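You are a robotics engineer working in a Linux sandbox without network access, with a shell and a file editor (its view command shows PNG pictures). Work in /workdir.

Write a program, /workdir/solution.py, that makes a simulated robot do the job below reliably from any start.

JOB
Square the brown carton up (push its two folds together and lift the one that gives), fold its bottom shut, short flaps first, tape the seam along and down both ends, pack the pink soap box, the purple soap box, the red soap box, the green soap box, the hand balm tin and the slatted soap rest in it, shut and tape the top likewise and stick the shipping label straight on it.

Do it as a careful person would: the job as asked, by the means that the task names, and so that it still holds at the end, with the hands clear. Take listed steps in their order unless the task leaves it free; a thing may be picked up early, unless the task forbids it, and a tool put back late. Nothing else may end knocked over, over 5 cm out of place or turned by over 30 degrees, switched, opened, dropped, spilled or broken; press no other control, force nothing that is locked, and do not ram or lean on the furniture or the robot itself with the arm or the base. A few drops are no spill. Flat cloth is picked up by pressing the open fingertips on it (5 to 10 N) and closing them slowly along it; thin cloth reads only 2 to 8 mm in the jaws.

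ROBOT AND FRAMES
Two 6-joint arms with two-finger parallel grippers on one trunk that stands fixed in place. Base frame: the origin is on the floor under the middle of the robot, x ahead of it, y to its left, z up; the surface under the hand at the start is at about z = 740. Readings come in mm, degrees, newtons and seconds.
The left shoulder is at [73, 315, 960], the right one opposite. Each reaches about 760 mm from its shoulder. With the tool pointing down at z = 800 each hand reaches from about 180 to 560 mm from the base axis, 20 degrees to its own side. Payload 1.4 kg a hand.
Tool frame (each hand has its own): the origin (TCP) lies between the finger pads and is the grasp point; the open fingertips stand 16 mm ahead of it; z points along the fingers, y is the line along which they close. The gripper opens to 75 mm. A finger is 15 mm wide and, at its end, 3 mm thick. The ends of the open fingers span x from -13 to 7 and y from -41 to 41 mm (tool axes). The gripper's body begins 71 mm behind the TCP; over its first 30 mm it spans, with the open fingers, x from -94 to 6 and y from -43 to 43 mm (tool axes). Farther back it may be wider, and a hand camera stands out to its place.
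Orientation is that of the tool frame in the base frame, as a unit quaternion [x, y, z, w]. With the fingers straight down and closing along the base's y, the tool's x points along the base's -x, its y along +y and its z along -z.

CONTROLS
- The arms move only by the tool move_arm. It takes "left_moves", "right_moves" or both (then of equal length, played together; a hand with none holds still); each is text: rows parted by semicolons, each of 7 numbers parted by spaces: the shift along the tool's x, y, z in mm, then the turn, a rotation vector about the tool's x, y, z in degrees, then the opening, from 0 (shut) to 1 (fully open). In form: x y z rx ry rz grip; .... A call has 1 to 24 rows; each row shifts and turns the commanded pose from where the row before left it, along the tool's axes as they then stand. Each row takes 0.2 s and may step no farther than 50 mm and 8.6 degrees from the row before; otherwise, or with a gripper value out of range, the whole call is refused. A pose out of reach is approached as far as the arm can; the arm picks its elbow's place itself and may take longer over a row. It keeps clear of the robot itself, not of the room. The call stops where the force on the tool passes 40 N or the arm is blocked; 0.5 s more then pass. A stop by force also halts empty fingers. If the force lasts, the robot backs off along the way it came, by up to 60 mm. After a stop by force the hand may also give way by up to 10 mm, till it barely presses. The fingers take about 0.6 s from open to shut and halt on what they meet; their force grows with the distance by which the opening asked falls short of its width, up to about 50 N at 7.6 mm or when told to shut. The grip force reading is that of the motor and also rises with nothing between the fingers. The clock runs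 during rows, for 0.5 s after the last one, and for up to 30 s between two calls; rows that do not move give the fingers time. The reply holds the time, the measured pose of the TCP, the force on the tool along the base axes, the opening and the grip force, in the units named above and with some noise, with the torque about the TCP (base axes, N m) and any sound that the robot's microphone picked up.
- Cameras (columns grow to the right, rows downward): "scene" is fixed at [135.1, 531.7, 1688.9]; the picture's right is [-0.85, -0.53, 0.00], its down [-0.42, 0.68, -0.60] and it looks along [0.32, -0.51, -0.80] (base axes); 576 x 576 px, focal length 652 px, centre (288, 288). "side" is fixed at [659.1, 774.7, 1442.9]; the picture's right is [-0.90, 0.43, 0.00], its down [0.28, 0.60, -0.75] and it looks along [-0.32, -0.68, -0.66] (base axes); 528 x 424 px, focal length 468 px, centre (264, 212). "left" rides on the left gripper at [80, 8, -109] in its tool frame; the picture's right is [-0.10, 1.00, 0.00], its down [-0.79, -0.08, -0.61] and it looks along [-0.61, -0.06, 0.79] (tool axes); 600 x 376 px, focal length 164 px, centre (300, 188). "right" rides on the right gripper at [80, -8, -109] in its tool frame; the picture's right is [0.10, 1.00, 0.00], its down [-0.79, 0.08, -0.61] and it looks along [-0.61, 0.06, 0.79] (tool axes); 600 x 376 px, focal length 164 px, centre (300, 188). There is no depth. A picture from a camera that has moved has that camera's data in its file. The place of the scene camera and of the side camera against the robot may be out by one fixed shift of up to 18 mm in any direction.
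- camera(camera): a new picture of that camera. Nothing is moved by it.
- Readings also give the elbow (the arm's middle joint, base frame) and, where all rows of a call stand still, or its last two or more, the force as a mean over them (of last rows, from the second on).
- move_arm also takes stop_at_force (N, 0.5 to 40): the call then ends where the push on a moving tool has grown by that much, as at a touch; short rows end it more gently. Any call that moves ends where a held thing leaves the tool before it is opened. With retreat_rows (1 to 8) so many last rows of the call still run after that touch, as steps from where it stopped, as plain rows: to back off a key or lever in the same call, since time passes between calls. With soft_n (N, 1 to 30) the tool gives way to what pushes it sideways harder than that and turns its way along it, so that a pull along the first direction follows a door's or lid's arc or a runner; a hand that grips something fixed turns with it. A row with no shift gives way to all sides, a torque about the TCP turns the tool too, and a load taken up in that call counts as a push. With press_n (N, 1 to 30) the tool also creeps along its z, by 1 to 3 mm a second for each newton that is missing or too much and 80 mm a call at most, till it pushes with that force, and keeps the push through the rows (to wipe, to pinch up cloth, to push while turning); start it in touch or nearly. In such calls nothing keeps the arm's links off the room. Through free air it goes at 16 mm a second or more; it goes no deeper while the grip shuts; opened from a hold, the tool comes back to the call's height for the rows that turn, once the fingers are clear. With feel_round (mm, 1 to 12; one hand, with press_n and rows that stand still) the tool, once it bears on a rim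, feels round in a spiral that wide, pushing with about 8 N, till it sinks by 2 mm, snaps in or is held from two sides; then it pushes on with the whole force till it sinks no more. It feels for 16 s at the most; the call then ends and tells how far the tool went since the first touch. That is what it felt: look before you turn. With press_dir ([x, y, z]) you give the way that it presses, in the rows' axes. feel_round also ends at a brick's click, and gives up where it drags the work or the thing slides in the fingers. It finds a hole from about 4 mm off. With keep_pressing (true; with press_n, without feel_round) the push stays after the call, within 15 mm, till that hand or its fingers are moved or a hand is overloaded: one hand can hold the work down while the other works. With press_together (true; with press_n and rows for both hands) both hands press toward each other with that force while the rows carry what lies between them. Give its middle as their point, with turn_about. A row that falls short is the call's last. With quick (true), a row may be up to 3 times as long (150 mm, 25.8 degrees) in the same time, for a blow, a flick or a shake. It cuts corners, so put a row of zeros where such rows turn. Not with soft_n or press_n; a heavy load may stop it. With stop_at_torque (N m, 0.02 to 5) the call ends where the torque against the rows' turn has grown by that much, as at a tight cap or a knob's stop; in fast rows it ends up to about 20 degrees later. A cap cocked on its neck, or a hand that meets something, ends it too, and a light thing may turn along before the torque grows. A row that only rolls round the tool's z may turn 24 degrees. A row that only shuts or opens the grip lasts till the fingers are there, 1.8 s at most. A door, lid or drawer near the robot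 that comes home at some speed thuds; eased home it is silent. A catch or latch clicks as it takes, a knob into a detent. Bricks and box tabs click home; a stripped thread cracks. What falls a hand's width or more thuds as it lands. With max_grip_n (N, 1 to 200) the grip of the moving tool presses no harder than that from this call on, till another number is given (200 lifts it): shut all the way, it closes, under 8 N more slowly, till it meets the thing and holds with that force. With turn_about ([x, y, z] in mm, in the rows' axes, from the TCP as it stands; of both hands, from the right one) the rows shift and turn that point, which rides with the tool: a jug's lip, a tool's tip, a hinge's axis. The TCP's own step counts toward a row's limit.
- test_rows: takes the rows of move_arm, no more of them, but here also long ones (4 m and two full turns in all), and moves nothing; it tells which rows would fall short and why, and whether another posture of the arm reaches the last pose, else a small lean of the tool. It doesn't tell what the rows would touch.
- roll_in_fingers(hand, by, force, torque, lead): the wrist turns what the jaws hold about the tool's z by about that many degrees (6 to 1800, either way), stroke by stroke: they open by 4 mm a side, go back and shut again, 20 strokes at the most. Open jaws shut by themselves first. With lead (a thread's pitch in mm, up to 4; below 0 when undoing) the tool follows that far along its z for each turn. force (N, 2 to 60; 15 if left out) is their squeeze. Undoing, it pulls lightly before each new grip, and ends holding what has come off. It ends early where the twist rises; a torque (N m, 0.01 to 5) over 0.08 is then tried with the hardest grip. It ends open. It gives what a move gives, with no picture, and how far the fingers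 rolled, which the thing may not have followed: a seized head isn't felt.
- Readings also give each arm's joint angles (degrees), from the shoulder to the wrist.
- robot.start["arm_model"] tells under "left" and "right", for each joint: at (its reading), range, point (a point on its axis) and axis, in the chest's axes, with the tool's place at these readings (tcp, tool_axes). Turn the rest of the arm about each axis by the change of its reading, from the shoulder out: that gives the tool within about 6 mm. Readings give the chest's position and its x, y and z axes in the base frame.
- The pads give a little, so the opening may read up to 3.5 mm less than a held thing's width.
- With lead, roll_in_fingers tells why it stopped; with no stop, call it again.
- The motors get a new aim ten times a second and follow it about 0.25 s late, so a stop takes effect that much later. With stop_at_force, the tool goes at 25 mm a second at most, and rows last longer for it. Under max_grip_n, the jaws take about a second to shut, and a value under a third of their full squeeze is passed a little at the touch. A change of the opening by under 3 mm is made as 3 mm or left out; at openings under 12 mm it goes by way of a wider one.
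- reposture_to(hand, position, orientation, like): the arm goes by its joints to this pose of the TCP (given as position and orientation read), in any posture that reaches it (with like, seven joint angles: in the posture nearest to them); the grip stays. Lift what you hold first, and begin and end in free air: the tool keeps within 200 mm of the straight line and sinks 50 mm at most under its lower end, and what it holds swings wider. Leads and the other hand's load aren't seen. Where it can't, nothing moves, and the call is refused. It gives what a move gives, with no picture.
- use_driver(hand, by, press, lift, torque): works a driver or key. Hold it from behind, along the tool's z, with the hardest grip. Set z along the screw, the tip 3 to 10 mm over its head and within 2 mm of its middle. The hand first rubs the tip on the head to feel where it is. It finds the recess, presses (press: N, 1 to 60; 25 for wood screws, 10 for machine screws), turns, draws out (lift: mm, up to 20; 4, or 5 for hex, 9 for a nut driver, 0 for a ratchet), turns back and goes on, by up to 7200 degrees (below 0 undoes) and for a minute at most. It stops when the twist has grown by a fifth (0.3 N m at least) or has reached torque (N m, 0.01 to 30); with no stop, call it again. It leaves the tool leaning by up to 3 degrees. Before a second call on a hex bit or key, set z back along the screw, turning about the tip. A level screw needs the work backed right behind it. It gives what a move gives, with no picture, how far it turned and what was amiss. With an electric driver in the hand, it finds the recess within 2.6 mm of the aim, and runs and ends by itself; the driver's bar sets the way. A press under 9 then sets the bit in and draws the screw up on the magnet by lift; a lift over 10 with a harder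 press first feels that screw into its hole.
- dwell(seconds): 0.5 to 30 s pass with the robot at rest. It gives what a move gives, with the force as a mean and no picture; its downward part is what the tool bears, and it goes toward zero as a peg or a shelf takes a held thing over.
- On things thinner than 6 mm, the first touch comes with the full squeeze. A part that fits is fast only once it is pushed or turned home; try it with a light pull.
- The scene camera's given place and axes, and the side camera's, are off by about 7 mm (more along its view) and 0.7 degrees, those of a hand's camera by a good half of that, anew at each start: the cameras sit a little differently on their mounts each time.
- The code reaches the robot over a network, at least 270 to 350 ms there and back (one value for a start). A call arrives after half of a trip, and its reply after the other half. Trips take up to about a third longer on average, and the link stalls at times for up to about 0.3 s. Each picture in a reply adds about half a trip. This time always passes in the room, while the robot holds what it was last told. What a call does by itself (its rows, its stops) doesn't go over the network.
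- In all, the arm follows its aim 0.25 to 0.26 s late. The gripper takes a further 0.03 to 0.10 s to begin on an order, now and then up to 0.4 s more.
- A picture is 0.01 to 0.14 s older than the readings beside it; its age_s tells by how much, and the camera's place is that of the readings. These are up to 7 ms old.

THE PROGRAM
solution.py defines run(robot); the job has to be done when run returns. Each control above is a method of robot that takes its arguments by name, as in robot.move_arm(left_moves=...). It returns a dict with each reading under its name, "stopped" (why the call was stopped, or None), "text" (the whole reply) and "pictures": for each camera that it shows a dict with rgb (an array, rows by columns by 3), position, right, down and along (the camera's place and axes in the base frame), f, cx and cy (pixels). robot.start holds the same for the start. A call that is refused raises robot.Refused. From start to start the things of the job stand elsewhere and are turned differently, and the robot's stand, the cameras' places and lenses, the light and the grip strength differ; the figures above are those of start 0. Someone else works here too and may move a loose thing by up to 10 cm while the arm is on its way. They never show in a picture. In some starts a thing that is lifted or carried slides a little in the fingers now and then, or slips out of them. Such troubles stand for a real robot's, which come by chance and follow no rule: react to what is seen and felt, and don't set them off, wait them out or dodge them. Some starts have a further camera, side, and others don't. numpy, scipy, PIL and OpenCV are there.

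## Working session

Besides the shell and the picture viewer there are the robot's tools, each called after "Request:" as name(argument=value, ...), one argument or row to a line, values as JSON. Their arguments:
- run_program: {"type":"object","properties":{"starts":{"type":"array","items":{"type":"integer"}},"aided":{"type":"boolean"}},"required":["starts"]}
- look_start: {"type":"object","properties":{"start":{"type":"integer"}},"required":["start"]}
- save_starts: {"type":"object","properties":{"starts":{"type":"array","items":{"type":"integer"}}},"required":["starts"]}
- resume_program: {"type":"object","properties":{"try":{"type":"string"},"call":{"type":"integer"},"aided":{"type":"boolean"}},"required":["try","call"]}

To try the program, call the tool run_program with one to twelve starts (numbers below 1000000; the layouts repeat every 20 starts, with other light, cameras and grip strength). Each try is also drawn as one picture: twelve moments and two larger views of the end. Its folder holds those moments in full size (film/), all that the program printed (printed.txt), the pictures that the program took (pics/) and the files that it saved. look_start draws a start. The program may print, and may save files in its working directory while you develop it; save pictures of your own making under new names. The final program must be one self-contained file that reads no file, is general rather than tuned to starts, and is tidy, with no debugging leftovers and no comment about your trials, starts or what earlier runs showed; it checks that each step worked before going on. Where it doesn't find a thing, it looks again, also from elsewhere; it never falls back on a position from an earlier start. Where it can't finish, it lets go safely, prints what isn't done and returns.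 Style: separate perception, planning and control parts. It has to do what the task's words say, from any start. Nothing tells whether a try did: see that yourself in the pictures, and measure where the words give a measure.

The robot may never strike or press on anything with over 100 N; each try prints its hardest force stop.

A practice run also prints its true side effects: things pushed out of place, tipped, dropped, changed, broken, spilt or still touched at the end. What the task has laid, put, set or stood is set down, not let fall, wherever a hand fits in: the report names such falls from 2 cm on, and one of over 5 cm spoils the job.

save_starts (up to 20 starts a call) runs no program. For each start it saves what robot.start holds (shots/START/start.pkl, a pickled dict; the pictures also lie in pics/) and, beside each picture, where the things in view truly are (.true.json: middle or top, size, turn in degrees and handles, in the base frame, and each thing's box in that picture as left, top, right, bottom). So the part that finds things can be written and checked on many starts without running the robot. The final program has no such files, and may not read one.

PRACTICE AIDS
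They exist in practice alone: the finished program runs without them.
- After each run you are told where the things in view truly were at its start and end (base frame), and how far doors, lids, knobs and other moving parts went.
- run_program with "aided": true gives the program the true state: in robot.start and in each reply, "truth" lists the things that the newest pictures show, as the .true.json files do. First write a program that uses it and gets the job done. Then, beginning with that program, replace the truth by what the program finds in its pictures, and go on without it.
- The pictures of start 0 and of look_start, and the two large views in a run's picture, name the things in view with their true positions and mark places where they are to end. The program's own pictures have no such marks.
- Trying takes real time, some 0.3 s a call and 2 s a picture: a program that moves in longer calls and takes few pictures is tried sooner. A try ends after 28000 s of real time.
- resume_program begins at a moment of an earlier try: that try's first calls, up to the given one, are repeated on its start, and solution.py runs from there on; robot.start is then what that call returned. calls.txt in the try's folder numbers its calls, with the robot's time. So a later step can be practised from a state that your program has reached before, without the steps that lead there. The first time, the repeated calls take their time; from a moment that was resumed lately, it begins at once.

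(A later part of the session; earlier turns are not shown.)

```bash
cd /workdir; cat src/j_*; cat rs; cat lg
```

```text
# --------------------------------------------------------------------------------------
# Control: the steps of the job
# --------------------------------------------------------------------------------------
def survey(cell):
    """Looks over the bench from many postures, to find the things and how the arms truly stand."""
    cell.room.solids["unknown"] = [Solid(Pose((450, 0, TABLE + 55)), (700, 1400, 90)),
                                   Solid(Pose((700, 0, 900), rot(Y, SHEET_LEAN)), (100, 900, 500))]
    cell.park("left")
    views = []
    for hand in reversed(HANDS):
        for pose in survey_poses(hand):
            cell.travel(hand, pose, 0)
            views.append(cell.view(hand))
        cell.park(hand)
    cell.room.remove("unknown")
    sure = map_bench(views, cell.arms.model, cell.room)
    log("   sure", np.array(sure) * 10); log_things(cell)  #DEV
    if min(sure) < 0.3:
        raise Trouble("not all things on the bench can be made out")
    cell.shear = FLAT_SHEAR


def look_at_lying(cell, shears):
    middle = cell.room.poses["carton"](0, -80 * cos(cell.shear), 80 * sin(cell.shear))
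    cell.look_for("carton", middle, lambda views, span: cell.note_lying(views, span, shears))
    return cell.room.poses["carton"]


def make_room_at_folds(cell):
    for _ in range(3):
        flat = cell.room.poses["carton"]
        if cell.plan.fold_push(flat)[1] > 0.1:
            return
        hand, way = cell.plan.nudge(flat, 25)
        log("   nudge", hand, way[1].p, way[1].yaw)  #DEV
        cell.park(other(hand))
        cell.travel(hand, way[0], 0)
        cell.arms.go(hand, way[1:], step=12)
        look_at_lying(cell, (FLAT_SHEAR,))


def reach_folds(cell):
    """Brings a fingertip down beside each fold. Gives the push, and the heights at which the tips meet the table."""
    arms, push = cell.arms, cell.plan.fold_push(cell.room.poses["carton"])[0]
    log("   push at", fp(push.place), push.tilt)  #DEV
    fold_y, fold_z = right_fold(cell.shear, 0)
    cell.travel("left", push.left(FOLD_LEFT + 15, 110, lean=8), push.OPENING["left"])
    cell.travel("right", push.right(fold_y - 15, fold_z + 100), push.OPENING["right"])
    cell.confirm("carton", cell.note_lying, HANDS)
    push, levels = cell.plan.fold_push(cell.room.poses["carton"])[0], {}
    beside = {"left": lambda z: push.left(FOLD_LEFT + 9, z, lean=8), "right": lambda z: push.right(fold_y - 6, z)}
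    for hand in HANDS if cell.shear < 12 else ["left"]:
        arms.go(hand, [beside[hand](40), beside[hand](14)], step=25)
        levels[hand] = push.tip(hand, cell.touch(hand, beside[hand](-12)))[2]
        log("   level", hand, push.tip(hand, arms.pose(hand)))  #DEV
        if levels[hand] > 3:
            raise Trouble("a fingertip doesn't get down to the table")
    arms.go("right", beside["right"](levels.get("right", fold_z - 20) + 6), step=25)
    return push, levels


def open_folds(cell, push, levels):
    """Pushes the folds together at the height of their creases and lifts the right one, till the carton is half open."""
    arms, low = cell.arms, levels["left"] + 1.5

    def squeeze(force, y, z):
        arms.move({"left": push.left(FOLD_LEFT - 2, low, force), "right": push.right(y, z, force)}, step=8)
        log(f"   push {force} y {y:.0f} z {z:.0f}", *(push.tip(h, arms.pose(h)) for h in HANDS))  #DEV
        return push.tip("left", arms.pose("left"))[1] - push.tip("right", arms.pose("right"))[1]

    for height in (6, 7.5, 5):
        level = levels["right"] + height
        squeeze(0, FOLD_RIGHT - 8, level)
        for force, lift in ((0, 0), (8, 0), (SQUEEZE, 0), (SQUEEZE, 15), (SQUEEZE, 30)):
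            if squeeze(force, FOLD_RIGHT - 5, level + lift) < FOLD_LEFT - FOLD_RIGHT - 24 - 0.6 * force:
                raise Trouble("a fingertip slid over a fold")
        truth(cell, "lifted")  #DEV
        for shear, force in ((20, 16), (30, 9), (45, 4)):
            span = squeeze(force, *right_fold(shear, shear / 5 - 4))
        truth(cell, "45")  #DEV
        if span < 348:
            return
        for force, lift in ((8, 60), (8, 20), (4, 0)):
            squeeze(force, FOLD_RIGHT - 5, level + lift)
    raise Trouble("the carton doesn't give")


def square_up(cell):
    """Opens the flat carton, and bends it well past square so that it springs back to square."""
    arms = cell.arms
    if cell.shear < 12:
        make_room_at_folds(cell)
    push, levels = reach_folds(cell)
    if cell.shear < 12:
        open_folds(cell, push, levels)
    aside, low = sidestep(push.place), levels["left"] + 1.5
    for shear, part, rise in ((60, 0, 0), (62, 0, 12), (70, 0.5, 12), (80, 1, 12), (92, 1, 12)):
        y, z = right_fold(max(shear, cell.shear), 10)
        arms.move({"left": push.left(FOLD_LEFT - part * aside, low + rise, 2, lean=20 + 10 * part),
                   "right": push.right(y - part * aside, z, 2, 9 * (shear > 90))}, step=10)
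    truth(cell, "up")  #DEV
    beside = Pose(-(aside + 2) * Y)
    push.place = push.place @ beside
    cell.set_lying(cell.room.poses["carton"] @ beside, 87)
    arms.go("left", [push.left(FOLD_LEFT + 35, 35), push.left(FOLD_LEFT + 135, 140)], step=25)
    arms.go("right", [push.right(*right_fold(shear, 10), down=9) for shear in (105, 120, 130, 136)], step=10)
    arms.dwell(2)
    truth(cell, "over")  #DEV
    arms.go("right", [push.right(*right_fold(shear, 2)) for shear in (130, 120, 110, 100, 90)]
            + [push.right(*right_fold(85, -50))], step=15)
    look_at_lying(cell, (87,))
    if cell.shear < 80:
        raise Trouble("the carton sprang back")


def push_away(cell, by):
    """Pushes the lying tube away from the robot."""
    tube = cell.room.poses["carton"]
    cell.park("right")
    cell.travel("left", behind_flap(tube, 12, 45), 0)
    cell.arms.go("left", [behind_flap(tube, 12), behind_flap(tube, -by), behind_flap(tube, 12 - by),
                          behind_flap(tube, 12 - by, 45)], step=10)
    cell.set_lying(tube @ Pose(by * X), cell.shear)
    look_at_lying(cell, (cell.shear,))


def stand_up(cell):
    """Stands the squared carton on its top flaps, bottom up."""
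    arms, carton = cell.arms, Carton(Pose(), on_flaps=True)
    carton = carton.at(cell.plan.folding_place(carton))
    if cell.room.poses["carton"].p[0] < 350:
        push_away(cell, 380 - cell.room.poses["carton"].p[0])
    hand, way, ease = cell.plan.tumble(cell.room.poses["carton"], carton.place)
    log("   tumble", hand, "to", fp(carton.place), f"{ease:.2f}")  #DEV
    cell.park(other(hand))
    cell.travel(hand, way[0], 60)
    arms.go(hand, way[1], step=15)
    cell.pinch(hand, "flap", 1.5, 6)
    truth(cell, "pinched")  #DEV
    arms.go(hand, way[2:-2], step=20, turn=6)
    truth(cell, "hanging")  #DEV
    arms.go(hand, way[-2], step=8)
    arms.grip(hand, 30)
    arms.go(hand, way[-1], step=25)
    cell.set_standing(carton)
    cell.look_at_carton()


def push_flaps(cell, which, pose, angles):
    """Folds two flaps at once through these angles. Each hand aims ahead by as much as it was seen to lag."""
    arms, carton = cell.arms, cell.carton
    lead = {hand: np.zeros(3) for hand in HANDS}
    for last, angle in zip(angles, angles[1:]):
        axes = {hand: carton.flap(which[hand], angle).R for hand in HANDS}
        arms.move({hand: [pose(carton, hand, part).shifted(axes[hand] @ lead[hand]) for part in ((last + angle) / 2, angle)]
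                   for hand in HANDS}, step=15)
        for hand in HANDS:
            lag = pose(carton, hand, angle).apply(PUSH_TIP) - arms.pose(hand).apply(PUSH_TIP)
            lead[hand] += axes[hand].T @ lag * (1 if angle < 45 else 0.7)
            lead[hand] *= min(1, 35 / np.linalg.norm(lead[hand]))
        log(f"   flaps {angle}", *lead.values()); truth(cell, "")  #DEV


def fold_short_flaps(cell):
    """Folds the short flaps in, and the far long flap over them far enough to keep them down."""
    arms, carton = cell.arms, cell.carton
    for hand in HANDS:
        cell.travel(hand, on_short_flap(carton, hand, 0, 40).shifted(15 * Z), 20)
    arms.move({hand: on_short_flap(carton, hand, 0, 18) for hand in HANDS})
    push_flaps(cell, SHORT_OF, on_short_flap, (0, 15, 27, 40, 55, 72, 91))
    arms.move({"right": arms.aim("right").shifted(carton.place.R @ (25 * X)),
               "left": across_short_flaps(carton, 47, 3, 28, (4, 0), x=-5)}, {"left": 0}, step=15)
    arms.go("left", [across_short_flaps(carton, y, height, lean) for y, height, lean in ((22, 7, 28), (-47, 9, 30), (-47, 1, 32))],
            step=15)
    arms.go("left", across_short_flaps(carton, -47, -1, 38, (4, 4)), turn=4)
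    truth(cell, "bar")  #DEV
    pressing = arms.pose("right")
    arms.go("right", [pressing.shifted(carton.place.R @ away) for away in ((0, -25, 30), (0, -70, 100))], step=25)
    arms.go("right", [far_flap_pinch(carton, 0) @ Pose(-60 * Z), far_flap_pinch(carton, 0)], 45, step=25)
    cell.pinch("right", "flap", 1.5, 6)
    arms.go("right", [far_flap_pinch(carton, angle) for angle in (15, 30, 45)], turn=5)
    truth(cell, "t45")  #DEV
    arms.go("left", [across_short_flaps(carton, -47, 22, 35), across_short_flaps(carton, -20, 100, 30, x=-30)], step=25)
    arms.go("right", far_flap_pinch(carton, 60), turn=5)
    arms.dwell(5)
    truth(cell, "t60")  #DEV
    arms.go("right", far_flap_pinch(carton, 35))
    arms.grip("right", 25)
    arms.go("right", far_flap_pinch(carton, 33) @ Pose(-70 * Z))
    cell.set_standing(carton.at(flaps=(0, 31, 85, 85)))
    cell.look_at_carton()


def turn_to_tape(cell):
    """Takes the carton by its near flap to where it is taped, and bends that flap over its crease's stiff start."""
    arms, carton = cell.arms, cell.carton
    goal = cell.plan.taping_place(carton)
    log("   taping place", fp(goal))  #DEV
    cell.park("right")
    hold = near_flap_pinch(carton, carton.flaps[NEAR])
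    cell.travel("left", hold @ Pose(-60 * Z), 45)
    arms.go("left", hold, step=25)
    cell.pinch("left", "flap", 1.5, 6)
    arms.go("left", [near_flap_pinch(carton.at(carton.place.toward(goal, part).shifted(2 * Z)), 0)
                     for part in np.linspace(0, 1.03, 9)[1:]], step=20, turn=5)
    carton = carton.at(goal)
    truth(cell, "turned")  #DEV
    arms.go("left", [near_flap_pinch(carton, angle) for angle in (0, 12, 24, 35)], turn=5)
    arms.dwell(3)
    truth(cell, "t35")  #DEV
    arms.go("left", near_flap_pinch(carton, 20))
    arms.grip("left", 20)
    arms.go("left", near_flap_pinch(carton, 20) @ Pose(-70 * Z))
    cell.set_standing(carton.at(flaps=(18, 26, 84, 84)))
    cell.look_at_carton()


def fold_long_flaps(cell):
    arms, carton = cell.arms, cell.carton
    for hand in HANDS:
        cell.travel(hand, on_long_flap(carton, hand, 15, 40).shifted(15 * Z), 50)
    arms.move({hand: on_long_flap(carton, hand, 15, 14) for hand in HANDS})
    push_flaps(cell, LONG_OF, on_long_flap, (15, 25, 35, 45, 57, 70, 83, 95))
    arms.dwell(8)
    arms.move({hand: [on_long_flap(carton, hand, angle, gap) for angle, gap in ((75, 3), (55, 3), (40, 3), (30, 35))]
               for hand in HANDS}, step=25)
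    cell.set_standing(carton.at(flaps=(51, 51, 87, 87)))
    cell.look_at_carton()


STEPS = [survey, square_up, stand_up, fold_short_flaps, turn_to_tape, fold_long_flaps]
#!/bin/bash
# ./rs RUN_START STEP [extra python]: dev build that resumes at step STEP (number); prints the try and the call
cd /workdir; r=${1%_*}; s=${1#*_}; d=runs/$(printf %03d $((10#$r)))_start$s
f=$(ls $d/ck_$(printf %02d $(($2-1)))_*.pkl | tail -1)
./mk "FROM='/workdir/$f'
$3"; python3 -c "import pickle;print('${d#runs/}',pickle.load(open('$f','rb'))['n'])"
#!/bin/bash
# ./lg RUN [start] [from-pattern]
for d in $(ls -d /workdir/runs/$(printf %03d $((10#$1)))_start${2:-*}); do echo "#### ${d##*/}"; sed -n "/${3:-.}/,\$p" $d/log.txt | sed 's/  */ /g; s/\[ /[/g; s/\. / /g; s/\.\]/]/g' | cut -c1-220; done
```

```bash
cd /workdir; cat lib1.py
```

```text
def stand(C):
    """level frame on the table under a standing carton; x across the seam"""
    return upright((*C.p[:2],740),wrap(heading(C.R[:,1])-90,180))
def yaw_turn(b,W0,W1,top=261):
    best=[]
    for h in HANDS:
      for k in (1,-1):
        for turn in (wrap(W1.yaw-W0.yaw),wrap(W1.yaw-W0.yaw+180)):
          for fin in (90,-90):
            for tilt in (-30,-15,0,15,30):
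                L=tip_pose(vec(k*81.7,0,top-35),rot(X,tilt)@rot(Z,fin)@DOWN)
                way=[upright(W0.p+(W1.p-W0.p)*t+Z*up,W0.yaw+turn*t)@L for t,up in ((0,55),(0,0),(0,15),(.33,15),(.66,15),(1,15),(1,0),(1,55))]
                best.append((round(min(joint_margin(h,P) for P in way)-abs(turn)/20-abs(tilt)/10,1),h,k,turn,fin,tilt,way))
    best.sort(key=lambda r:-r[0]); log("opts",[r[:6] for r in best[:4]])
    h,way=best[0][1],best[0][-1]
    b.go(h,[way[0].shifted(Z*20),way[1]],50); b.grip(h,0); b.go(h,way[2:7],step=20); b.grip(h,40); b.go(h,way[7])
def long_T(W,h,a,r,hz,F=0,lean=45):
    s=SIDE[h]; R=W.R@rot(Z,-90)@rot(Y,-(s>0)*14*(90-a)/90)@rot(X,-s*lean)@rot(Z,-s*90)@DOWN
    out=vec(s*cos(a),0,sin(a)); along=vec(-s*sin(a),0,cos(a))
    pt=W.apply(vec(s*81.7,0,hz)+r*along+3.5*out)
    return under_load(h,Pose(pt-R@vec(7,0,16),R),(-F*(W.R@out),pt))
def fold_long(b,W,hz):
    b.move({h:long_T(W,h,-50,110,hz) for h in HANDS},{h:50 for h in HANDS})
    b.move({h:long_T(W,h,-30,60,hz) for h in HANDS})
    b.move({h:[long_T(W,h,a,52,hz,F=max(0,min(a,50))/10) for a in np.arange(0,91,15.)]+[long_T(W,h,92,52,hz,F=7)] for h in HANDS},step=15); b.carton('l1')
    b.move({h:[long_T(W,h,a,52,hz) for a in (80,60,40,20)]+[long_T(W,h,-20,110,hz)] for h in HANDS},step=20)
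GUN_COM=vec(124,10,0); ROLLER=vec(232,-32,0)
def gun_aim(G,T,*loads): return under_load('right',G@T,(4.8*Z,G.apply(GUN_COM)),*loads)
NAT=Pose((20,0,-4),DOWN); FLIP=Pose((45,0,-4),rot(Y,-25)@np.diag([1.,-1,-1]))
def gun_truth(b,c='scene',name=None):
    b.picture(c,name); t=b.truth.get('red tape gun'); log('   gun',t and {k:t[k] for k in('centre','yaw','tilt','handles')}); return t
def take_gun(b,G,T):
    P=G@T; b.go('right',[P.shifted(Z*150),P.shifted(Z*60)],65); b.go('right',P,step=20); b.grip('right',0)
    b.go('right',[gun_aim(G,T),gun_aim(G.shifted(Z*30),T),gun_aim(G.shifted(Z*110),T)],step=25)
def lay_gun(b,G,T):
    b.go('right',[gun_aim(G.shifted(Z*110),T),gun_aim(G.shifted(Z*15),T)]); b.go('right',[gun_aim(G,T),G@T],step=7); b.grip('right',65); b.go('right',(G@T).shifted(Z*110))
OUTLINE=np.array([(7,0,16)]+[(-13-81*t,0,16-71*t) for t in np.linspace(0,1,40)])
def flap_push(V,h,half,hz,a,lean,tau,r=54,ahead=0,gap=0):
    """V: y toward the left flap. Hand pose that holds flap at angle a"""
    s=SIDE[h]; R=V.R@rot(Y,-ahead)@rot(X,-s*lean)@rot(Z,-s*90)@DOWN
    out=V.R@vec(0,s*cos(a),sin(a)); along=V.R@vec(0,-s*sin(a),cos(a))
    pts=(OUTLINE-(-3,0,16))@R.T; rad=pts@along+r
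    i=np.argmin(np.where(rad<=81,pts@out,1e9))
    tip=V(0,s*half,hz)+r*along+(3.5+gap-pts[i]@out)*out
    F=tau*1000*np.interp(a,(0,15,22,45),(0,1,1,.7))/rad[i]
    return under_load(h,Pose(tip-R@vec(-3,0,16),R),(-F*out,tip+pts[i]))
def fold_short(b,W,hz,top):
    lean=lambda a:np.interp(a,(25,60,120,160),(12,30,30,12))
    T=lambda h,a,tau=.35,**k:flap_push(W,h,111.7,hz,a,lean(a),tau,ahead=np.interp(a,(20,60),(10,0)),**k)
    b.move({h:T(h,0,gap=35).shifted(Z*15) for h in HANDS},{h:50 for h in HANDS})
    b.move({h:T(h,0,gap=20) for h in HANDS})
    b.move({h:[T(h,a) for a in np.arange(0,41,5.)] for h in HANDS},step=10); b.carton('s40')
    b.move({h:[T(h,a) for a in np.linspace(50,top,9)] for h in HANDS},step=15); b.carton('s1')
    b.move({h:[T(h,a,0) for a in np.linspace(top-15,45,5)]+[T(h,20,0,gap=20).shifted(Z*50)] for h in HANDS},step=25)
def fold_long(b,W,hz):
    V=W@upright((0,0,0),-90)
    lean=lambda a:np.interp(a,(20,60),(27,45))
    T=lambda h,a,tau=.48,**k:flap_push(V,h,81.7,hz,a,lean(a),tau,ahead=(h=='left')*np.interp(a,(20,80),(16,0)),**k)
    b.move({h:T(h,0,gap=45).shifted(Z*20) for h in HANDS},{h:50 for h in HANDS})
    b.move({h:T(h,0,gap=28) for h in HANDS})
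    for A in (np.arange(-5,21,5.),np.arange(25,41,5.),np.arange(50,91,10.)):
        b.move({h:[T(h,a) for a in A] for h in HANDS},step=10); b.carton(f'l{A[-1]:.0f}')
    b.move({h:[T(h,a,0) for a in (75,55,35)]+[T(h,20,0,gap=40)] for h in HANDS},step=25)
def clear(b): b.move({h:tip_pose(vec(330,SIDE[h]*220,1040),rot(Y,-15)@DOWN) for h in HANDS})
def flap_angle(V,h,half,hz,pose):
    p=V.inv().apply(pose.apply(OUTLINE)); u,v=half-SIDE[h]*p[:,1],p[:,2]-hz; rad=np.hypot(u,v)
    ang=np.degrees(np.arctan2(u,v)+np.arcsin(3.5/rad)); ok=rad<=max(81,rad.min()); i=np.argmax(np.where(ok,ang,-999))
    return ang[i],rad[i]
def flap_pose(V,h,half,hz,a,lean,F,r=56,ahead=0,gap=0):
    s=SIDE[h]; R=V.R@rot(Y,-ahead)@rot(X,-s*lean)@rot(Z,-s*90)@DOWN
    out=V.R@vec(0,s*cos(a),sin(a)); along=V.R@vec(0,-s*sin(a),cos(a))
    pts=(OUTLINE-(-3,0,16))@R.T; rad=pts@along+r
    i=np.argmin(np.where(rad<=81,pts@out,1e9))
    tip=V(0,s*half,hz)+r*along+(3.5+gap-pts[i]@out)*out
    return under_load(h,Pose(tip-R@vec(-3,0,16),R),(-F*out,tip+pts[i]))
def fold_pair(b,V,half,hz,top,lean,ahead,Fmax=13):
    T=lambda h,a,F=0,**k:flap_pose(V,h,half,hz,a,lean(a),F,ahead=ahead(h,a),**k)
    b.move({h:T(h,0,gap=45).shifted(Z*15) for h in HANDS},{h:50 for h in HANDS})
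    b.move({h:T(h,0,gap=22) for h in HANDS})
    a,F=0,3
    for i in range(20):
        goal=min(a+(14 if a<45 else 22),top)
        b.move({h:[T(h,(a+goal)/2,F),T(h,goal,F)] for h in HANDS},step=15)
        m=np.array([flap_angle(V,h,half,hz,b.pose(h)) for h in HANDS]); a=m[:,0].mean()
        log(f'goal {goal:.0f} F {F:.1f} meas',m.ravel()); b.carton()
        F=np.clip(F+.4*np.radians(goal-a)*m[:,1].mean(),0,Fmax)
        if a>top-4 or (F>=Fmax and a>top-15): break
    return T
def fold_long(b,W,hz):
    T=fold_pair(b,W@upright((0,0,0),-90),81.7,hz,100,lambda a:np.interp(a,(20,60),(27,45)),lambda h,a:(h=='left')*np.interp(a,(20,80),(16,0)))
    b.move({h:[T(h,a) for a in (75,55,35)]+[T(h,20,gap=40)] for h in HANDS},step=25)
def fold_pair(b,V,half,hz,angles,lean,ahead,r=62,most=42):
    T=lambda h,a,**k:flap_pose(V,h,half,hz,a,lean(a),0,r=r,ahead=ahead(h,a),**k)
    b.move({h:T(h,0,gap=45).shifted(Z*15) for h in HANDS},{h:50 for h in HANDS})
    b.move({h:T(h,0,gap=22) for h in HANDS})
    lead={h:np.zeros(3) for h in HANDS}; last=0
    tip=lambda P:P(-8,0,16)
    for a in angles:
        lead={h:rot(V.R[:,0],SIDE[h]*(a-last))@lead[h] for h in HANDS}
        b.move({h:[T(h,x).shifted(lead[h]) for x in np.linspace(last,a,3)[1:]] for h in HANDS},step=15); last=a
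        m=np.array([flap_angle(V,h,half,hz,b.pose(h)) for h in HANDS])
        log(f'goal {a:.0f} meas',m.ravel(),*[V.R.T@lead[h] for h in HANDS]); b.carton()
        for h in HANDS:
            lead[h]=lead[h]+(tip(T(h,a))-tip(b.pose(h)))
            lead[h]*=min(1,most/np.linalg.norm(lead[h]))
    return T
def fold_long(b,W,hz):
    T=fold_pair(b,W@upright((0,0,0),-90),81.7,hz,(15,27,35,42,55,70,85,97),lambda a:np.interp(a,(30,65),(27,45)),lambda h,a:(h=='left')*np.interp(a,(20,80),(16,0)))
    b.move({h:[T(h,a) for a in (75,55,35)]+[T(h,20,gap=40)] for h in HANDS},step=25)
def gun_at(W,y,z,lam,x=0):
    R=W.R@rot(X,-lam)@np.c_[-Z,-Y,-X]
    return Pose(W(x,y,z)-R@ROLLER,R)
def hold_both(W,z,F=0,y=55,lean=30,roll=0):
    R=W.R@rot(X,-lean)@rot(Z,-90)@DOWN; p=W(0,y,z)
    return under_load('left',Pose(p-R@vec(7,0,16),R),(-F*Z,p))
def hold_side(W,z,F=0,y=0):
    R=W.R@rot(Y,40)@rot(Z,-90-90)@DOWN; p=W(58,y,z)
    return under_load('left',Pose(p-R@vec(7,0,16),R),(-F*Z,p))
def roller(b,W): return W.inv().apply((b.pose('right')@FLIP.inv()).apply(ROLLER))
def hold_side(W,z,F=0,y=0):
    R=W.R@rot(Y,35)@rot(X,-10)@rot(Z,-90)@DOWN; p=W(58,y,z)
    return under_load('left',Pose(p-R@vec(7,0,16),R),(-F*Z,p))
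def restore(b,run,n=None):
    import glob
    F=open(glob.glob(f'/workdir/runs/{run:03d}_*')[0]+'/rec.pkl','rb')
    while True:
        try: r=pickle.load(F)
        except EOFError: break
        if n and r['n']>n: break
        b.aim={h:Pose(*r['aim'][h]) for h in HANDS}
def gun_true(b,W):
    t=b.all.get('red tape gun')
    if not t: return ''
    G=b.pose('right')@FLIP.inv(); h=vec(*t['handles'][0]); d=vec(*t['centre'])-h
    R=Rotation.align_vectors([unit(d),G.R[:,2]],[unit(vec(94.3,17.2,0)),Z],weights=[100,1])[0].as_matrix()
    L=W.inv()@Pose(h,R); Lr=W.inv()@G
    lam=lambda L:np.degrees(np.arctan2(-L.R[1,0],-L.R[2,0]))
    return f"true roller {L.apply(ROLLER)} blade {L(205,-5,0)[1:]} roll {L(125,21,0)[1:]} lam {lam(L):.0f} (read {lam(Lr):.0f})"
FLIP=Pose((45,0,-4),rot(Y,-15)@np.diag([1.,-1,-1]))
def fold_pair(b,V,half,hz,angles,lean,ahead,r=62,most=45,opening=50):
    T=lambda h,a,**k:flap_pose(V,h,half,hz,a,lean(a),0,r=r,ahead=ahead(h,a),**k)
    b.move({h:T(h,0,gap=45).shifted(Z*15) for h in HANDS},{h:opening for h in HANDS})
    b.move({h:T(h,0,gap=22) for h in HANDS})
    lead={h:np.zeros(3) for h in HANDS}; last=0
    tip=lambda P:P(-8,0,16)
    for a in angles:
      for again in range(3):
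        lead={h:rot(V.R[:,0],SIDE[h]*(a-last))@lead[h] for h in HANDS}
        b.move({h:[T(h,x).shifted(lead[h]) for x in np.linspace(last,a,3)[1:]] for h in HANDS},step=15); last=a
        m=np.array([flap_angle(V,h,half,hz,b.pose(h)) for h in HANDS])
        log(f'goal {a:.0f} meas',m.ravel(),*[V.R.T@lead[h] for h in HANDS]); b.carton()
        for h in HANDS:
            lead[h]=lead[h]+(tip(T(h,a))-tip(b.pose(h)))*(1 if a<45 else .7)
            lead[h]*=min(1,most/np.linalg.norm(lead[h]))
        if m[:,0].mean()>a-4 or not 30<a<50: break
    return T
def fold_long(b,W,hz):
    T=fold_pair(b,W@upright((0,0,0),-90),81.7,hz,(15,27,34,42,55,70,85,97),lambda a:np.interp(a,(30,65),(29,45)),lambda h,a:(h=='left')*np.interp(a,(20,80),(20,10)))
    b.dwell(8)
    b.move({h:[T(h,a) for a in (75,55,40)]+[T(h,30,gap=35)] for h in HANDS},step=25)
def unskew(b,*hands):
    for h in hands or HANDS:
        if np.linalg.norm(b.aim[h].p-b.pose(h).p)>4: b.resync(h)
def yaw_turn(b,W0,W1,top=261,y=35,tilt=-35):
    h='left'; turn=wrap(W1.yaw-W0.yaw)
    L=tip_pose(vec(-81.7,y,top-33),rot(X,tilt)@rot(Z,-90)@DOWN)
    way=[upright(W0.p+(W1.p-W0.p)*t+Z*up,W0.yaw+turn*t)@L for t,up in ((0,50),(0,0),(0,15),(.33,15),(.66,15),(1,15),(1,0),(1,50))]
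    log('yaw margin',min(joint_margin(h,P) for P in way))
    b.go(h,[way[0].shifted(Z*20),way[1]],50); b.grip(h,0); b.go(h,way[2:7],step=20); b.grip(h,40); b.go(h,way[7])
def quarter(b,W,z0,z1,far,goal,F=11,tag='q'):
    """W on the table under the grip point; x = squeeze axis. z0,z1 grip heights; turn top toward -y"""
    half=83.4
    def H(h,t,up,out=0,F=0):
        s=SIDE[h]; th=90*t; V=upright(W.p+(goal.p-W.p)*t,W.yaw+(goal.yaw-W.yaw)*t)
        z=z0*cos(th)+z1*sin(th)+up
        if h=='right': R=V.R@rot(X,th-50)@rot(Y,45)@np.c_[-Z,Y,X]; lead=vec(7,0,16)
        else: R=V.R@rot(Z,180)@rot(X,35)@rot(Y,45)@np.c_[-Z,Y,X]@rot(Z,-70); lead=min((vec(x,y,16) for x in (7,-13) for y in (3,-3)),key=lambda c:(R@c)@V.R[:,0])
        pt=V(s*(half+out),0,z)
        return under_load(h,Pose(pt-R@lead,R),(-s*F*V.R[:,0],pt))
    def both(L,**k): return b.move({h:[f(h) for f in L] for h in HANDS},**k)
    def st(n,t,up):
        log(n,'F',*[W.R.T@b.force(h) for h in HANDS],'err',*[W.R.T@(b.tip(h)-H(h,t,up)(0,0,16)) for h in HANDS]); C=b.carton(tag+n); C and log('      axes',C.R[:,0]*10,C.R[:,1]*10)
    both([lambda h:H(h,0,110,50),lambda h:H(h,0,0,25)],openings={'left':0,'right':65}); b.resync(*HANDS)
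    both([lambda h:H(h,0,0),lambda h:H(h,0,0,0,F)],step=10); st('0',0,0)
    both([lambda h:H(h,0,25,0,F)],step=7); st('1',0,25)
    up=lambda t:np.interp(t,(0,.2,.8,1),(25,40,40,25))
    both([(lambda h,t=t:H(h,t,up(t),0,F)) for t in np.linspace(0,.5,7)[1:]],step=20); st('2',.5,40)
    both([(lambda h,t=t:H(h,t,up(t),0,F)) for t in np.linspace(.5,1,7)[1:]],step=20); st('3',1,25)
    both([lambda h:H(h,1,0,0,F)],step=7); st('4',1,0)
    both([lambda h:H(h,1,0,3),lambda h:H(h,1,0,25)],step=10); both([lambda h:H(h,1,60,50)]); st('5',1,60)
def turn_plans(W0,W1,top,hands=HANDS,up=12):
    out=[]
    for h in hands:
      for k in (1,-1):
        for turn in (wrap(W1.yaw-W0.yaw),wrap(W1.yaw-W0.yaw+180)):
          for fin in (1,-1):
            for tilt in (0,20,35):
                L=tip_pose(vec(k*81.7,-fin*tilt,top-33),rot(Z,fin*90)@rot(Y,-tilt)@DOWN)
                way=[upright(W0.p+(W1.p-W0.p)*t+Z*u,W0.yaw+turn*t)@L for t,u in ((0,50),(0,0),(0,up),(.33,up),(.66,up),(1,up),(1,0),(1,50))]
                out.append((round(min(25,min(joint_margin(h,P) for P in way))-abs(turn)/20-tilt/20,1),h,k,round(turn),fin,tilt,way))
    return sorted(out,key=lambda r:-r[0])
def yaw_turn(b,W0,W1,top,**k):
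    best=turn_plans(W0,W1,top,**k); log('opts',[r[:6] for r in best[:3]])
    h,way=best[0][1],best[0][-1]
    b.go(h,[way[0].shifted(Z*20),way[1]],50); b.grip(h,0,max_grip_n=200); b.go(h,way[2:7],step=20); b.grip(h,40); b.go(h,way[7])
GOODS=[('pink soap box',22),('purple soap box',22),('red soap box',22),('green soap box',22),('hand balm tin',18),('slatted soap rest',14)]
def pack_one(b,W,name,depth,k,floor):
    t=b.all[name]; c=vec(*t['centre']); H=t['size'][2]; wid=min(t['size'][:2]); ax=t['yaw']+(0 if 'rest' in name else 90)
    opts=[]
    for lean in (22,26,30):
        for a in ((ax,ax+180) if 'tin' not in name else range(-90,91,15)):
            R=rot(Z,a)@rot(Y,-lean)@DOWN; off=0 if 'tin' in name else 10
            P=tip_pose(c+rot(Z,a)@vec(off,0,H/2-depth+2),R)
            opts.append((min(20,*[joint_margin('left',P.shifted(Z*d)) for d in (0,60)])+lean/2-abs(wrap(a))/100,lean,P))
    m,lean,P=max(opts,key=lambda o:o[0]); log(name,m,lean)
    y=np.interp(lean,(22,30),(43,55))
    Q=lambda z:tip_pose(W(0,k*y,floor+H-depth+2+z),W.R@rot(Y,-np.interp(z+floor,(60,195),(0,20)))@rot(Z,k*90)@rot(Y,-lean)@DOWN)
    b.go('left',[P.shifted(Z*90),P.shifted(Z*40),P],75,step=25)
    w=b.grip('left',0,max_grip_n=10); log('  grip',w,b.reading['left_gripper_force'])
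    hi=200-floor
    over=Q(hi); mid=P.shifted(Z*200).toward(over,.3)
    b.go('left',[P.shifted(Z*50),mid,over]); b.picture('left',name[:3]+'0')
    b.go('left',[Q(z) for z in np.linspace(hi,12,6)[1:]],step=25); b.picture('left',name[:3]+'1'); log('  F',b.force('left'),b.width('left'))
    b.go('left',Q(1),step=6); log('  F',b.force('left'),b.width('left'))
    b.grip('left',wid+12); b.go('left',[Q(z) for z in np.linspace(0,hi,6)[1:]],step=30)
    b.picture('left',name[:3]+'2'); C=b.carton(name[:3]+'s'); t=b.all[name]; log('  at',W.inv().apply(t['centre']),t['yaw'],t['tilt'])
    return floor+H
FIXED=[(Pose((400,0,690)),(1200,2400,100)),(Pose((20,0,865)),(220,760,60)),(Pose((0,0,1200)),(60,60,700))]
def clearance(hand,q,opening,boxes,other,held=()):
    P=arm_chain(hand,q)[0]; balls=arm_balls(hand,P,opening)
    if len(held): balls=np.vstack([balls,np.c_[P.apply(held[:,:3]),held[:,3]]])
    return min(min(box_gap(balls,c,s) for c,s in boxes),ball_gap(balls,other)-15)
def route(hand,a,b,opening,boxes,other,held=(),want=22):
    q0,q1=joints_for(hand,a),joints_for(hand,b); gap=lambda q:clearance(hand,q,opening,boxes,other,held)
    g0,g1=gap(q0),gap(q1); rng=np.random.default_rng(0); best=None
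    for trial in range(300):
        n=0 if trial==0 else 1 if trial<80 else 2
        vias=[np.clip(q0+(q1-q0)*t+rng.normal(size=6)*(12,14,14,14,8,8)*min(1.5,.4+trial/40),JOINT_LOW+5,JOINT_HIGH-5) for t in np.sort(rng.uniform(0,1,n))]
        knots=[q0,*vias,q1]
        qs=np.vstack([np.linspace(u,v,int(np.abs((v-u)*(1.5,1.5,1,1,1,.7)).max()/6)+2)[1:] for u,v in zip(knots,knots[1:])])
        worst=0
        for i in rng.permutation(len(qs)):
            need=min(want,g0-1+4*(i+1),g1-1+4*(len(qs)-1-i)); worst=min(worst,gap(qs[i])-need)
            if best and worst<best[0]: break
        if not best or worst>best[0]: best=worst,qs
        if worst==0: break
    if best[0]<0 or trial: log(f'   route {hand} trials {trial} short {best[0]:.0f} ends {g0:.0f} {g1:.0f}')
    return [arm_chain(hand,q)[0] for q in best[1][:-1]]+[b]
def travel(b,hand,goal,boxes,opening=None,held=(),then=(),**k):
    o=HANDS[1-HANDS.index(hand)]
    way=route(hand,b.aim[hand],goal,max(opening or 0,b.opening[hand]),FIXED+list(boxes),arm_balls(o,b.aim[o],b.opening[o]),held)
    return b.go(hand,way+list(then),opening,step=48,turn=8.5,**k)
def carton_box(W,top): return (W@Pose((0,0,top/2)),(168,228,top))
def pack_one(b,W,name,depth,k,floor):
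    t=b.all[name]; c=vec(*t['centre']); H=t['size'][2]; wid=min(t['size'][:2]); ax=t['yaw']+(0 if 'rest' in name else 90)
    opts=[]; boxes=[carton_box(W,185),(upright((460,296,760),8),(330,170,44))]
    for lean in (22,26,30):
        for a in ((ax,ax+180) if 'tin' not in name else range(-90,91,15)):
            R=rot(Z,a)@rot(Y,-lean)@DOWN; off=0 if 'tin' in name else 10
            P=tip_pose(c+rot(Z,a)@vec(off,0,H/2-depth+2),R)
            opts.append((min(20,*[joint_margin('left',P.shifted(Z*d)) for d in (0,60)])+lean/2-abs(wrap(a))/100,lean,P))
    m,lean,P=max(opts,key=lambda o:o[0]); log(name,m,lean,box_gap(arm_balls('left',P,75),*boxes[0]))
    y=np.interp(lean,(22,30),(43,55))
    Q=lambda z:tip_pose(W(-3,k*y,floor+H-depth+2+z),W.R@rot(Y,-np.interp(z+floor,(0,40,70,195),(7,3,3,20)))@rot(Z,k*90)@rot(Y,-lean)@DOWN)
    travel(b,'left',P.shifted(Z*60),boxes,75); b.go('left',P,step=25)
    w=b.grip('left',0,max_grip_n=10); log('  grip',w,b.reading['left_gripper_force'])
    hi=212-floor
    b.go('left',P.shifted(Z*60)); travel(b,'left',Q(hi),boxes,held=np.array([(x,y,10-x*.55,17) for x in (-18,10,32) for y in (-12,12)])); b.picture('left',name[:3]+'0')
    b.go('left',[Q(z) for z in np.linspace(hi,12,6)[1:]],step=25); b.picture('left',name[:3]+'1'); log('  F',b.force('left'),b.width('left'))
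    b.go('left',Q(2),step=6); log('  F',b.force('left'),b.width('left'))
    b.grip('left',wid+12); b.go('left',[Q(z) for z in np.linspace(0,hi,6)[1:]],step=30)
    b.picture('left',name[:3]+'2'); C=b.carton(name[:3]+'s'); t=b.all[name]; log('  at',W.inv().apply(t['centre']),t['yaw'],t['tilt'])
    return floor+H
def twist_pose(W,hz,side,end,a,tilt,r=45,y=70):
    F=W@Pose((side*81.7,0,hz),rot(Y,-side*a))
    return F@tip_pose(vec(0,end*y,r),rot(Z,-end*90)@rot(Y,-tilt)@DOWN)
def flap_touch(V,s,half,hz,a,R,r=62,gap=0,x=0):
    out=V.R@vec(0,s*cos(a),sin(a)); along=V.R@vec(0,-s*sin(a),cos(a))
    pts=(OUTLINE-(-3,0,16))@R.T; rad=pts@along+r
    i=np.argmin(np.where(rad<=81,pts@out,1e9))
    return Pose(V(x,s*half,hz)+r*along+(3.5+gap-pts[i]@out)*out-R@vec(-3,0,16),R)
def press_pair(b,T,angles,axis,measure,most=35,first=0):
    lead={h:np.zeros(3) for h in HANDS}; last=first
    tip=lambda P:P(-3,0,16)
    for a in angles:
        lead={h:rot(axis,SIDE[h]*(a-last))@lead[h] for h in HANDS}
        b.move({h:[T(h,x).shifted(lead[h]) for x in np.linspace(last,a,3)[1:]] for h in HANDS},step=15); last=a
        log(f'goal {a:.0f} meas',np.array([measure(h) for h in HANDS]).ravel(),*lead.values()); b.carton()
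        for h in HANDS:
            lead[h]=lead[h]+(tip(T(h,a))-tip(b.pose(h)))*(1 if a<45 else .7)
            lead[h]*=min(1,most/np.linalg.norm(lead[h]))
    return lead
OUTLINE=np.array([(7,0,16)]+[(np.interp(z,(-55,-52,-46,-36,-25,-12,2,16),(-94,-76,-58,-41,-29,-21,-16,-13)),0,z) for z in np.linspace(16,-55,40)])
def pinch(L,tilt,fin=1,d=18,skew=0):
    R=rot(Y,tilt)@rot(Z,skew)@rot(X,fin*90)@TOOL_AT_ZERO
    return L@Pose(vec(-57+d,0,0)-R@vec(-3,0,16),R)
```

```bash
cd /workdir; cat dev/dryrun.py dev/offline.py dev/vw.py dev/rec.py; ls dev
```

```text
"""kinematic dry run on a layout: perfect arms, vision replaced by expectation. python3 dev/dryrun.py 3 16"""
exec(open('/workdir/dev/offline.py').read())
from dry import Fake
_s=open('/workdir/src/j_steps.py').read().replace('raise Trouble("a fingertip slid','Trouble("').replace('span < 348','True'); exec(_s)
import tools
def dry(n,verbose=False):
    global log,truth,keep_view,log_things
    log=print if verbose else (lambda *a:None); truth=keep_view=log_things=lambda *a:None
    f=Fake(tools.load(n)); f.start['pictures']=tools.load(n)['pictures']; cell=Cell(f); r=room_of(n)
    r.solids['sheets']=[Solid(Pose((EDGE[n]+(403 if n==16 else 440),0,TABLE),rot(Y,32))@Pose((50,0,160)),(100,1400,320))]
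    cell.room.poses.update(r.poses); cell.room.solids.update(r.solids); C=r.poses['carton']; cell.set_lying(upright(C.p,wrap(C.yaw,180)),2)
    cell.view=lambda h:None; cell.note_lying=cell.note_standing=lambda *a:1; cell.pinch=lambda h,w,a,b,*k:cell.arms.grip(h,(a+b)/2)
    if 'dry_patch' in globals(): dry_patch(cell)
    cell.arms.go('left',parked('left')); cell.arms.go('right',parked('right')); out=[]
    for step in STEPS[1:]:
        f.trace=[]; t0=time.time(); n0=f.r['time_s']
        step(cell); O={k:Solids(v) for k,v in cell.room.solids.items() if k not in('carton','table','gun','goods') and v and k not in GOODS}; m=99; g=(99,''); gg=99
        for t in f.trace[::2]:
            P={h:cell.arms.model[h].true(Pose(t[h+'_position'],Rotation.from_quat(t[h+'_orientation']).as_matrix())) for h in HANDS}
            B={h:arm_balls(h,P[h],t[h+'_gripper_width']) for h in HANDS}; gg=min(gg,ball_gap(*B.values()))
            if verbose:
                for h in HANDS:
                    if cell.arms.model[h].margin(P[h])<3: print('  LOW',t['time_s'],h,P[h].p,cell.arms.model[h].joints(P[h]))
            for h in HANDS: m=min(m,cell.arms.model[h].margin(P[h])); g=min(g,*[(o.gap(B[h]),k) for k,o in O.items()])
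        out.append(f"{step.__name__[:9]} m{m:.0f} g{g[0]:.0f}{g[1][:2]} a{gg:.0f} {f.r['time_s']-n0:.0f}s")
    print(n,*out,sep=' | ')
if __name__=='__main__':
    if os.path.exists('/workdir/dev/drypatch.py'): exec(open('/workdir/dev/drypatch.py').read())
    for n in sys.argv[1:]:
        if n!='-v': dry(int(n),'-v' in sys.argv)
exec(open('/workdir/dev/tv.py').read())
LAY=pickle.load(open('/workdir/tmp/layouts.pkl','rb'))
EDGE={n:145 if n in(6,7,14,16,17) else 195 if n in(2,4,5,9) else 295 if n==11 else 245 for n in range(20)}
MODEL={h:Arm(h,Pose((80,8*SIDE[h],-109),np.c_[(-.1*SIDE[h],.995,0),(-.788,-.079*SIDE[h],-.61),(-.607,-.061*SIDE[h],.792)])) for h in HANDS}
def room_of(n):
    P=true_poses(LAY[n]); room=Room()
    if 'gun' not in P: P['gun']=P['tool board']@Pose((-90,68,40))
    for k,p in P.items(): room.put(k,p)
    room.solids['sheets']=[Solid(Pose((EDGE[n]+405,0,TABLE),rot(Y,32))@Pose((50,0,160)),(100,1400,320))]
    return room
"""views saved by a run"""
exec(open('/workdir/dev/rec.py').read().split("if __name__")[0])
def lv(a,*ns):
    """views (and the cell state at the last one) by call numbers"""
    d=rundir(a); V=[]
    for n in ns:
        c=pickle.load(open(glob.glob(f'{d}/v{n:04d}_*.pkl')[0],'rb')); v=object.__new__(View); v.__dict__.update(thaw(c['view'])); v.truth=c['truth']; V.append(v)
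    return V,thaw(c['state'])['cell']
def marked(views,fit,s=1.5):
    ims=[cv2.resize(v.rgb,None,fx=s,fy=s,interpolation=cv2.INTER_CUBIC) for v in views]; k=0
    for i,px,_ in fit.marks:
        for u in px: cv2.circle(ims[i],tuple(np.int32(((u+.5)*s-.5)*16)),18,(0,255,0) if fit.agrees[k] else (255,0,255),-1,cv2.LINE_AA,4); k+=1
    return ims
def save(ims,c=2,name='a'):
    from PIL import Image
    h=max(i.shape[0] for i in ims); w=max(i.shape[1] for i in ims); S=np.zeros((h*-(-len(ims)//c),w*c,3),np.uint8)
    for k,i in enumerate(ims): S[k//c*h:k//c*h+i.shape[0],k%c*w:k%c*w+i.shape[1]]=i
    Image.fromarray(S).save(f'/workdir/tmp/{name}.png')
"""python3 dev/rec.py RUNDIR from to [hand]: true tip, aim and force per call"""
exec(open('/workdir/dev/offline.py').read())
import glob
def rundir(a):
    n,_,s=a.partition('_'); return sorted(glob.glob(f'/workdir/runs/{int(n):03d}_start{s or "*"}'))[0]
def load_rec(d):
    f=open(d+'/rec.pkl','rb'); R=[]
    while 1:
        try: R.append(pickle.load(f))
        except EOFError: return R
def model_of(d):
    for f in sorted(glob.glob(d+'/ck_*.pkl'))[-1:]+sorted(glob.glob(d+'/v0*.pkl'))[-1:]+sorted(glob.glob('/workdir/runs/*_'+d.split('_')[-1]+'/ck_00*'))[-1:]:
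        c=pickle.load(open(f,'rb')); return thaw(c.get('state',c)['model'])
def rpose(r,h): return Pose(r[h+'_position'],Rotation.from_quat(r[h+'_orientation']).as_matrix())
if __name__=='__main__':
    d=rundir(sys.argv[1]); M=model_of(d)
    for r in load_rec(d):
        if int(sys.argv[2])<=r['n']<=int(sys.argv[3]):
            for h in HANDS:
                if len(sys.argv)<5 or h[0] in sys.argv[4]:
                    P=M[h].true(rpose(r,h)); A=M[h].true(Pose(*r['aim'][h]))
                    print(r['n'],h[0],'t%.1f'%r['time_s'],P(0,0,16)-TABLE*Z,'aim+',A(0,0,16)-P(0,0,16),'F',np.array(r[h+'_ft_force']),'w',r[h+'_gripper_width'],(r['stopped'] or '')[:40])
camsolve.py
col.py
design.py
dryrun.py
err1.py
err2.py
err3.py
err4.py
err5.py
layouts.py
offline.py
rec.py
replay.py
tv.py
vw.py
```

```bash
cd /workdir; ./mk; grep -n "def run" -A70 runs/061*/solution.py | tail -60; grep -n "def run" -A70 runs/058*/solution.py | tail -50
```

```text
635:def run(robot):
636-    b=DevArms(robot); b.verbose=False; restore(b,60); b.opening={'left':0,'right':0}
637-    W=upright((429.5,-23.5,740),65.9); top=108
638-    M=upright((436,-39,848),46); boxes=[carton_box(W,110)]
639-    def st(n,*more):
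640-        b.picture('scene',n); t=b.truth.get('shipping label',{}); log(f'[{b.n}]',n,'F',b.force('left'),b.force('right'),b.width('right'),[t.get(k) for k in('centre','yaw','tilt','foot_top_z')])
641-        for c in more: b.picture(c,n+c[0])
642-    def P(u,z,F=0,v=0):
643-        R=rot(Z,-60)@rot(Y,-25)@DOWN; p=M(u,v,z)
644-        return under_load('left',Pose(p-R@vec(7,0,16),R),(-F*Z,p))
645-    travel(b,'left',P(35,50),boxes,0); b.go('left',[P(35,0),P(35,0,8)],step=10); st('a','right')
646-    b.grip('right',14); st('b','right')
647-    A=b.aim['right']
648-    b.go('right',A.shifted(M.R@vec(-15,0,3)),step=5); st('c','right')
649-    b.go('right',A.shifted(M.R@vec(-40,0,10)),step=5); st('d','right')
650-    b.go('right',A.shifted(M.R@vec(-90,0,50)),step=20); st('e','right')
651-    b.go('left',[P(35,0),P(35,30)],step=15); st('f','left','right')
652-    b.go('left',[P(0,30),P(0,0),P(0,0,8),P(0,0),P(0,20),P(-40,20),P(-40,0),P(-40,0,8),P(-40,0),P(-40,60)],step=15); st('g','left','right')
632:def run(robot):
633-    b=DevArms(robot); b.verbose=False; restore(b,57); b.opening={'left':35,'right':0}
634-    W=upright((426.9,-26.5,740),65.4); top=108
635-    def GA(y,z,lam,fy=0,fz=0,x=0):
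636-        G=gun_at(W,y,z+7,lam,x); return gun_aim(G,FLIP,(W.R@vec(0,fy,fz),G.apply(ROLLER)))
637-    def st(n,*more):
638-        b.picture('scene',n); log(f'[{b.n}]',n,'read',roller(b,W),'F',W.R.T@b.force('right'),gun_true(b,W),b.all.get('brown carton',{}).get('centre'))
639-        for c in more: b.picture(c,n+c[0])
640-    st('t0','left')
641-    b.go('right',GA(-127.5,top-55,0),step=8); st('t1')
642-    b.go('right',GA(-127.5,top-55,0,6.5),step=8); st('t2')
643-    b.go('right',[GA(-127.5,top-15,0,5,2),GA(-127.5,top-3,0,2.5,2)],step=8); st('t3')
644-    b.go('right',[GA(-126,top+8,0,1.2,2),GA(-120,top+18,0,1,2)],step=8); st('t4')
645-    b.go('right',[GA(-112,top+16,0,1,0),GA(-105,top+14,0,1.5,-5)],step=8); st('t5','left')
646-    b.go('right',GA(-30,top+14,3,1.5,-8),step=10); st('t6','left')
647-    b.go('left',[hold_both(W,top),hold_both(W,top+30)],step=15)
648-    b.go('left',[hold_side(W,top+30,y=30)],0); b.go('left',[hold_side(W,top,y=30),hold_side(W,top,22,y=30)],step=10); st('t7')
649-    b.go('right',GA(100,top+14,42,1.5,-8),step=12); st('t8')
650-    b.go('right',[GA(125,top+14,42,1.5,-5)],step=8); st('t9')
651-    b.go('right',[GA(145,top+10,42,1,-3)],step=8); st('ta')
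652-    b.go('right',[GA(150,top-10,44,0,-2)],step=8); st('tb')
653-    b.go('right',GA(140,top-20,45,-4,-2),step=8); st('tc')
654-    b.go('right',GA(140,top-45,46,-5,-2),step=8); st('td')
655-    b.go('right',GA(140,top-70,46,-5,-2),step=8); st('te','side')
656-    b.go('right',GA(138,top-60,46,-4),step=8); b.go('right',GA(138,top-60,34,-4),step=8,turn=4); st('tf')
657-    b.go('right',[GA(175,top-55,25),GA(170,top+10,10,x=-190)]); st('tg')
658-    b.go('left',[hold_side(W,top,y=30),hold_side(W,top+60,y=30,),hold_side(W,top+60,y=30).shifted(vec(-80,120,40))]); b.picture('left','l0')
659-    G1=upright((354,-282,780),-85)
660-    up=gun_at(W,0,top+20,0,x=-230); mid=G1.shifted(Z*170).toward(up,.4)
661-    b.go('right',[gun_aim(G,FLIP) for G in (up,mid,G1.shifted(Z*170))],step=30)
662-    lay_gun(b,G1,FLIP); t=gun_truth(b,name='g1'); b.picture('right','g1r')
663-    b.go('right',tip_pose(vec(330,-260,1000),rot(Y,-15)@DOWN)); C=b.carton('a',more=('side',)); gun_truth(b,name='g2')
```

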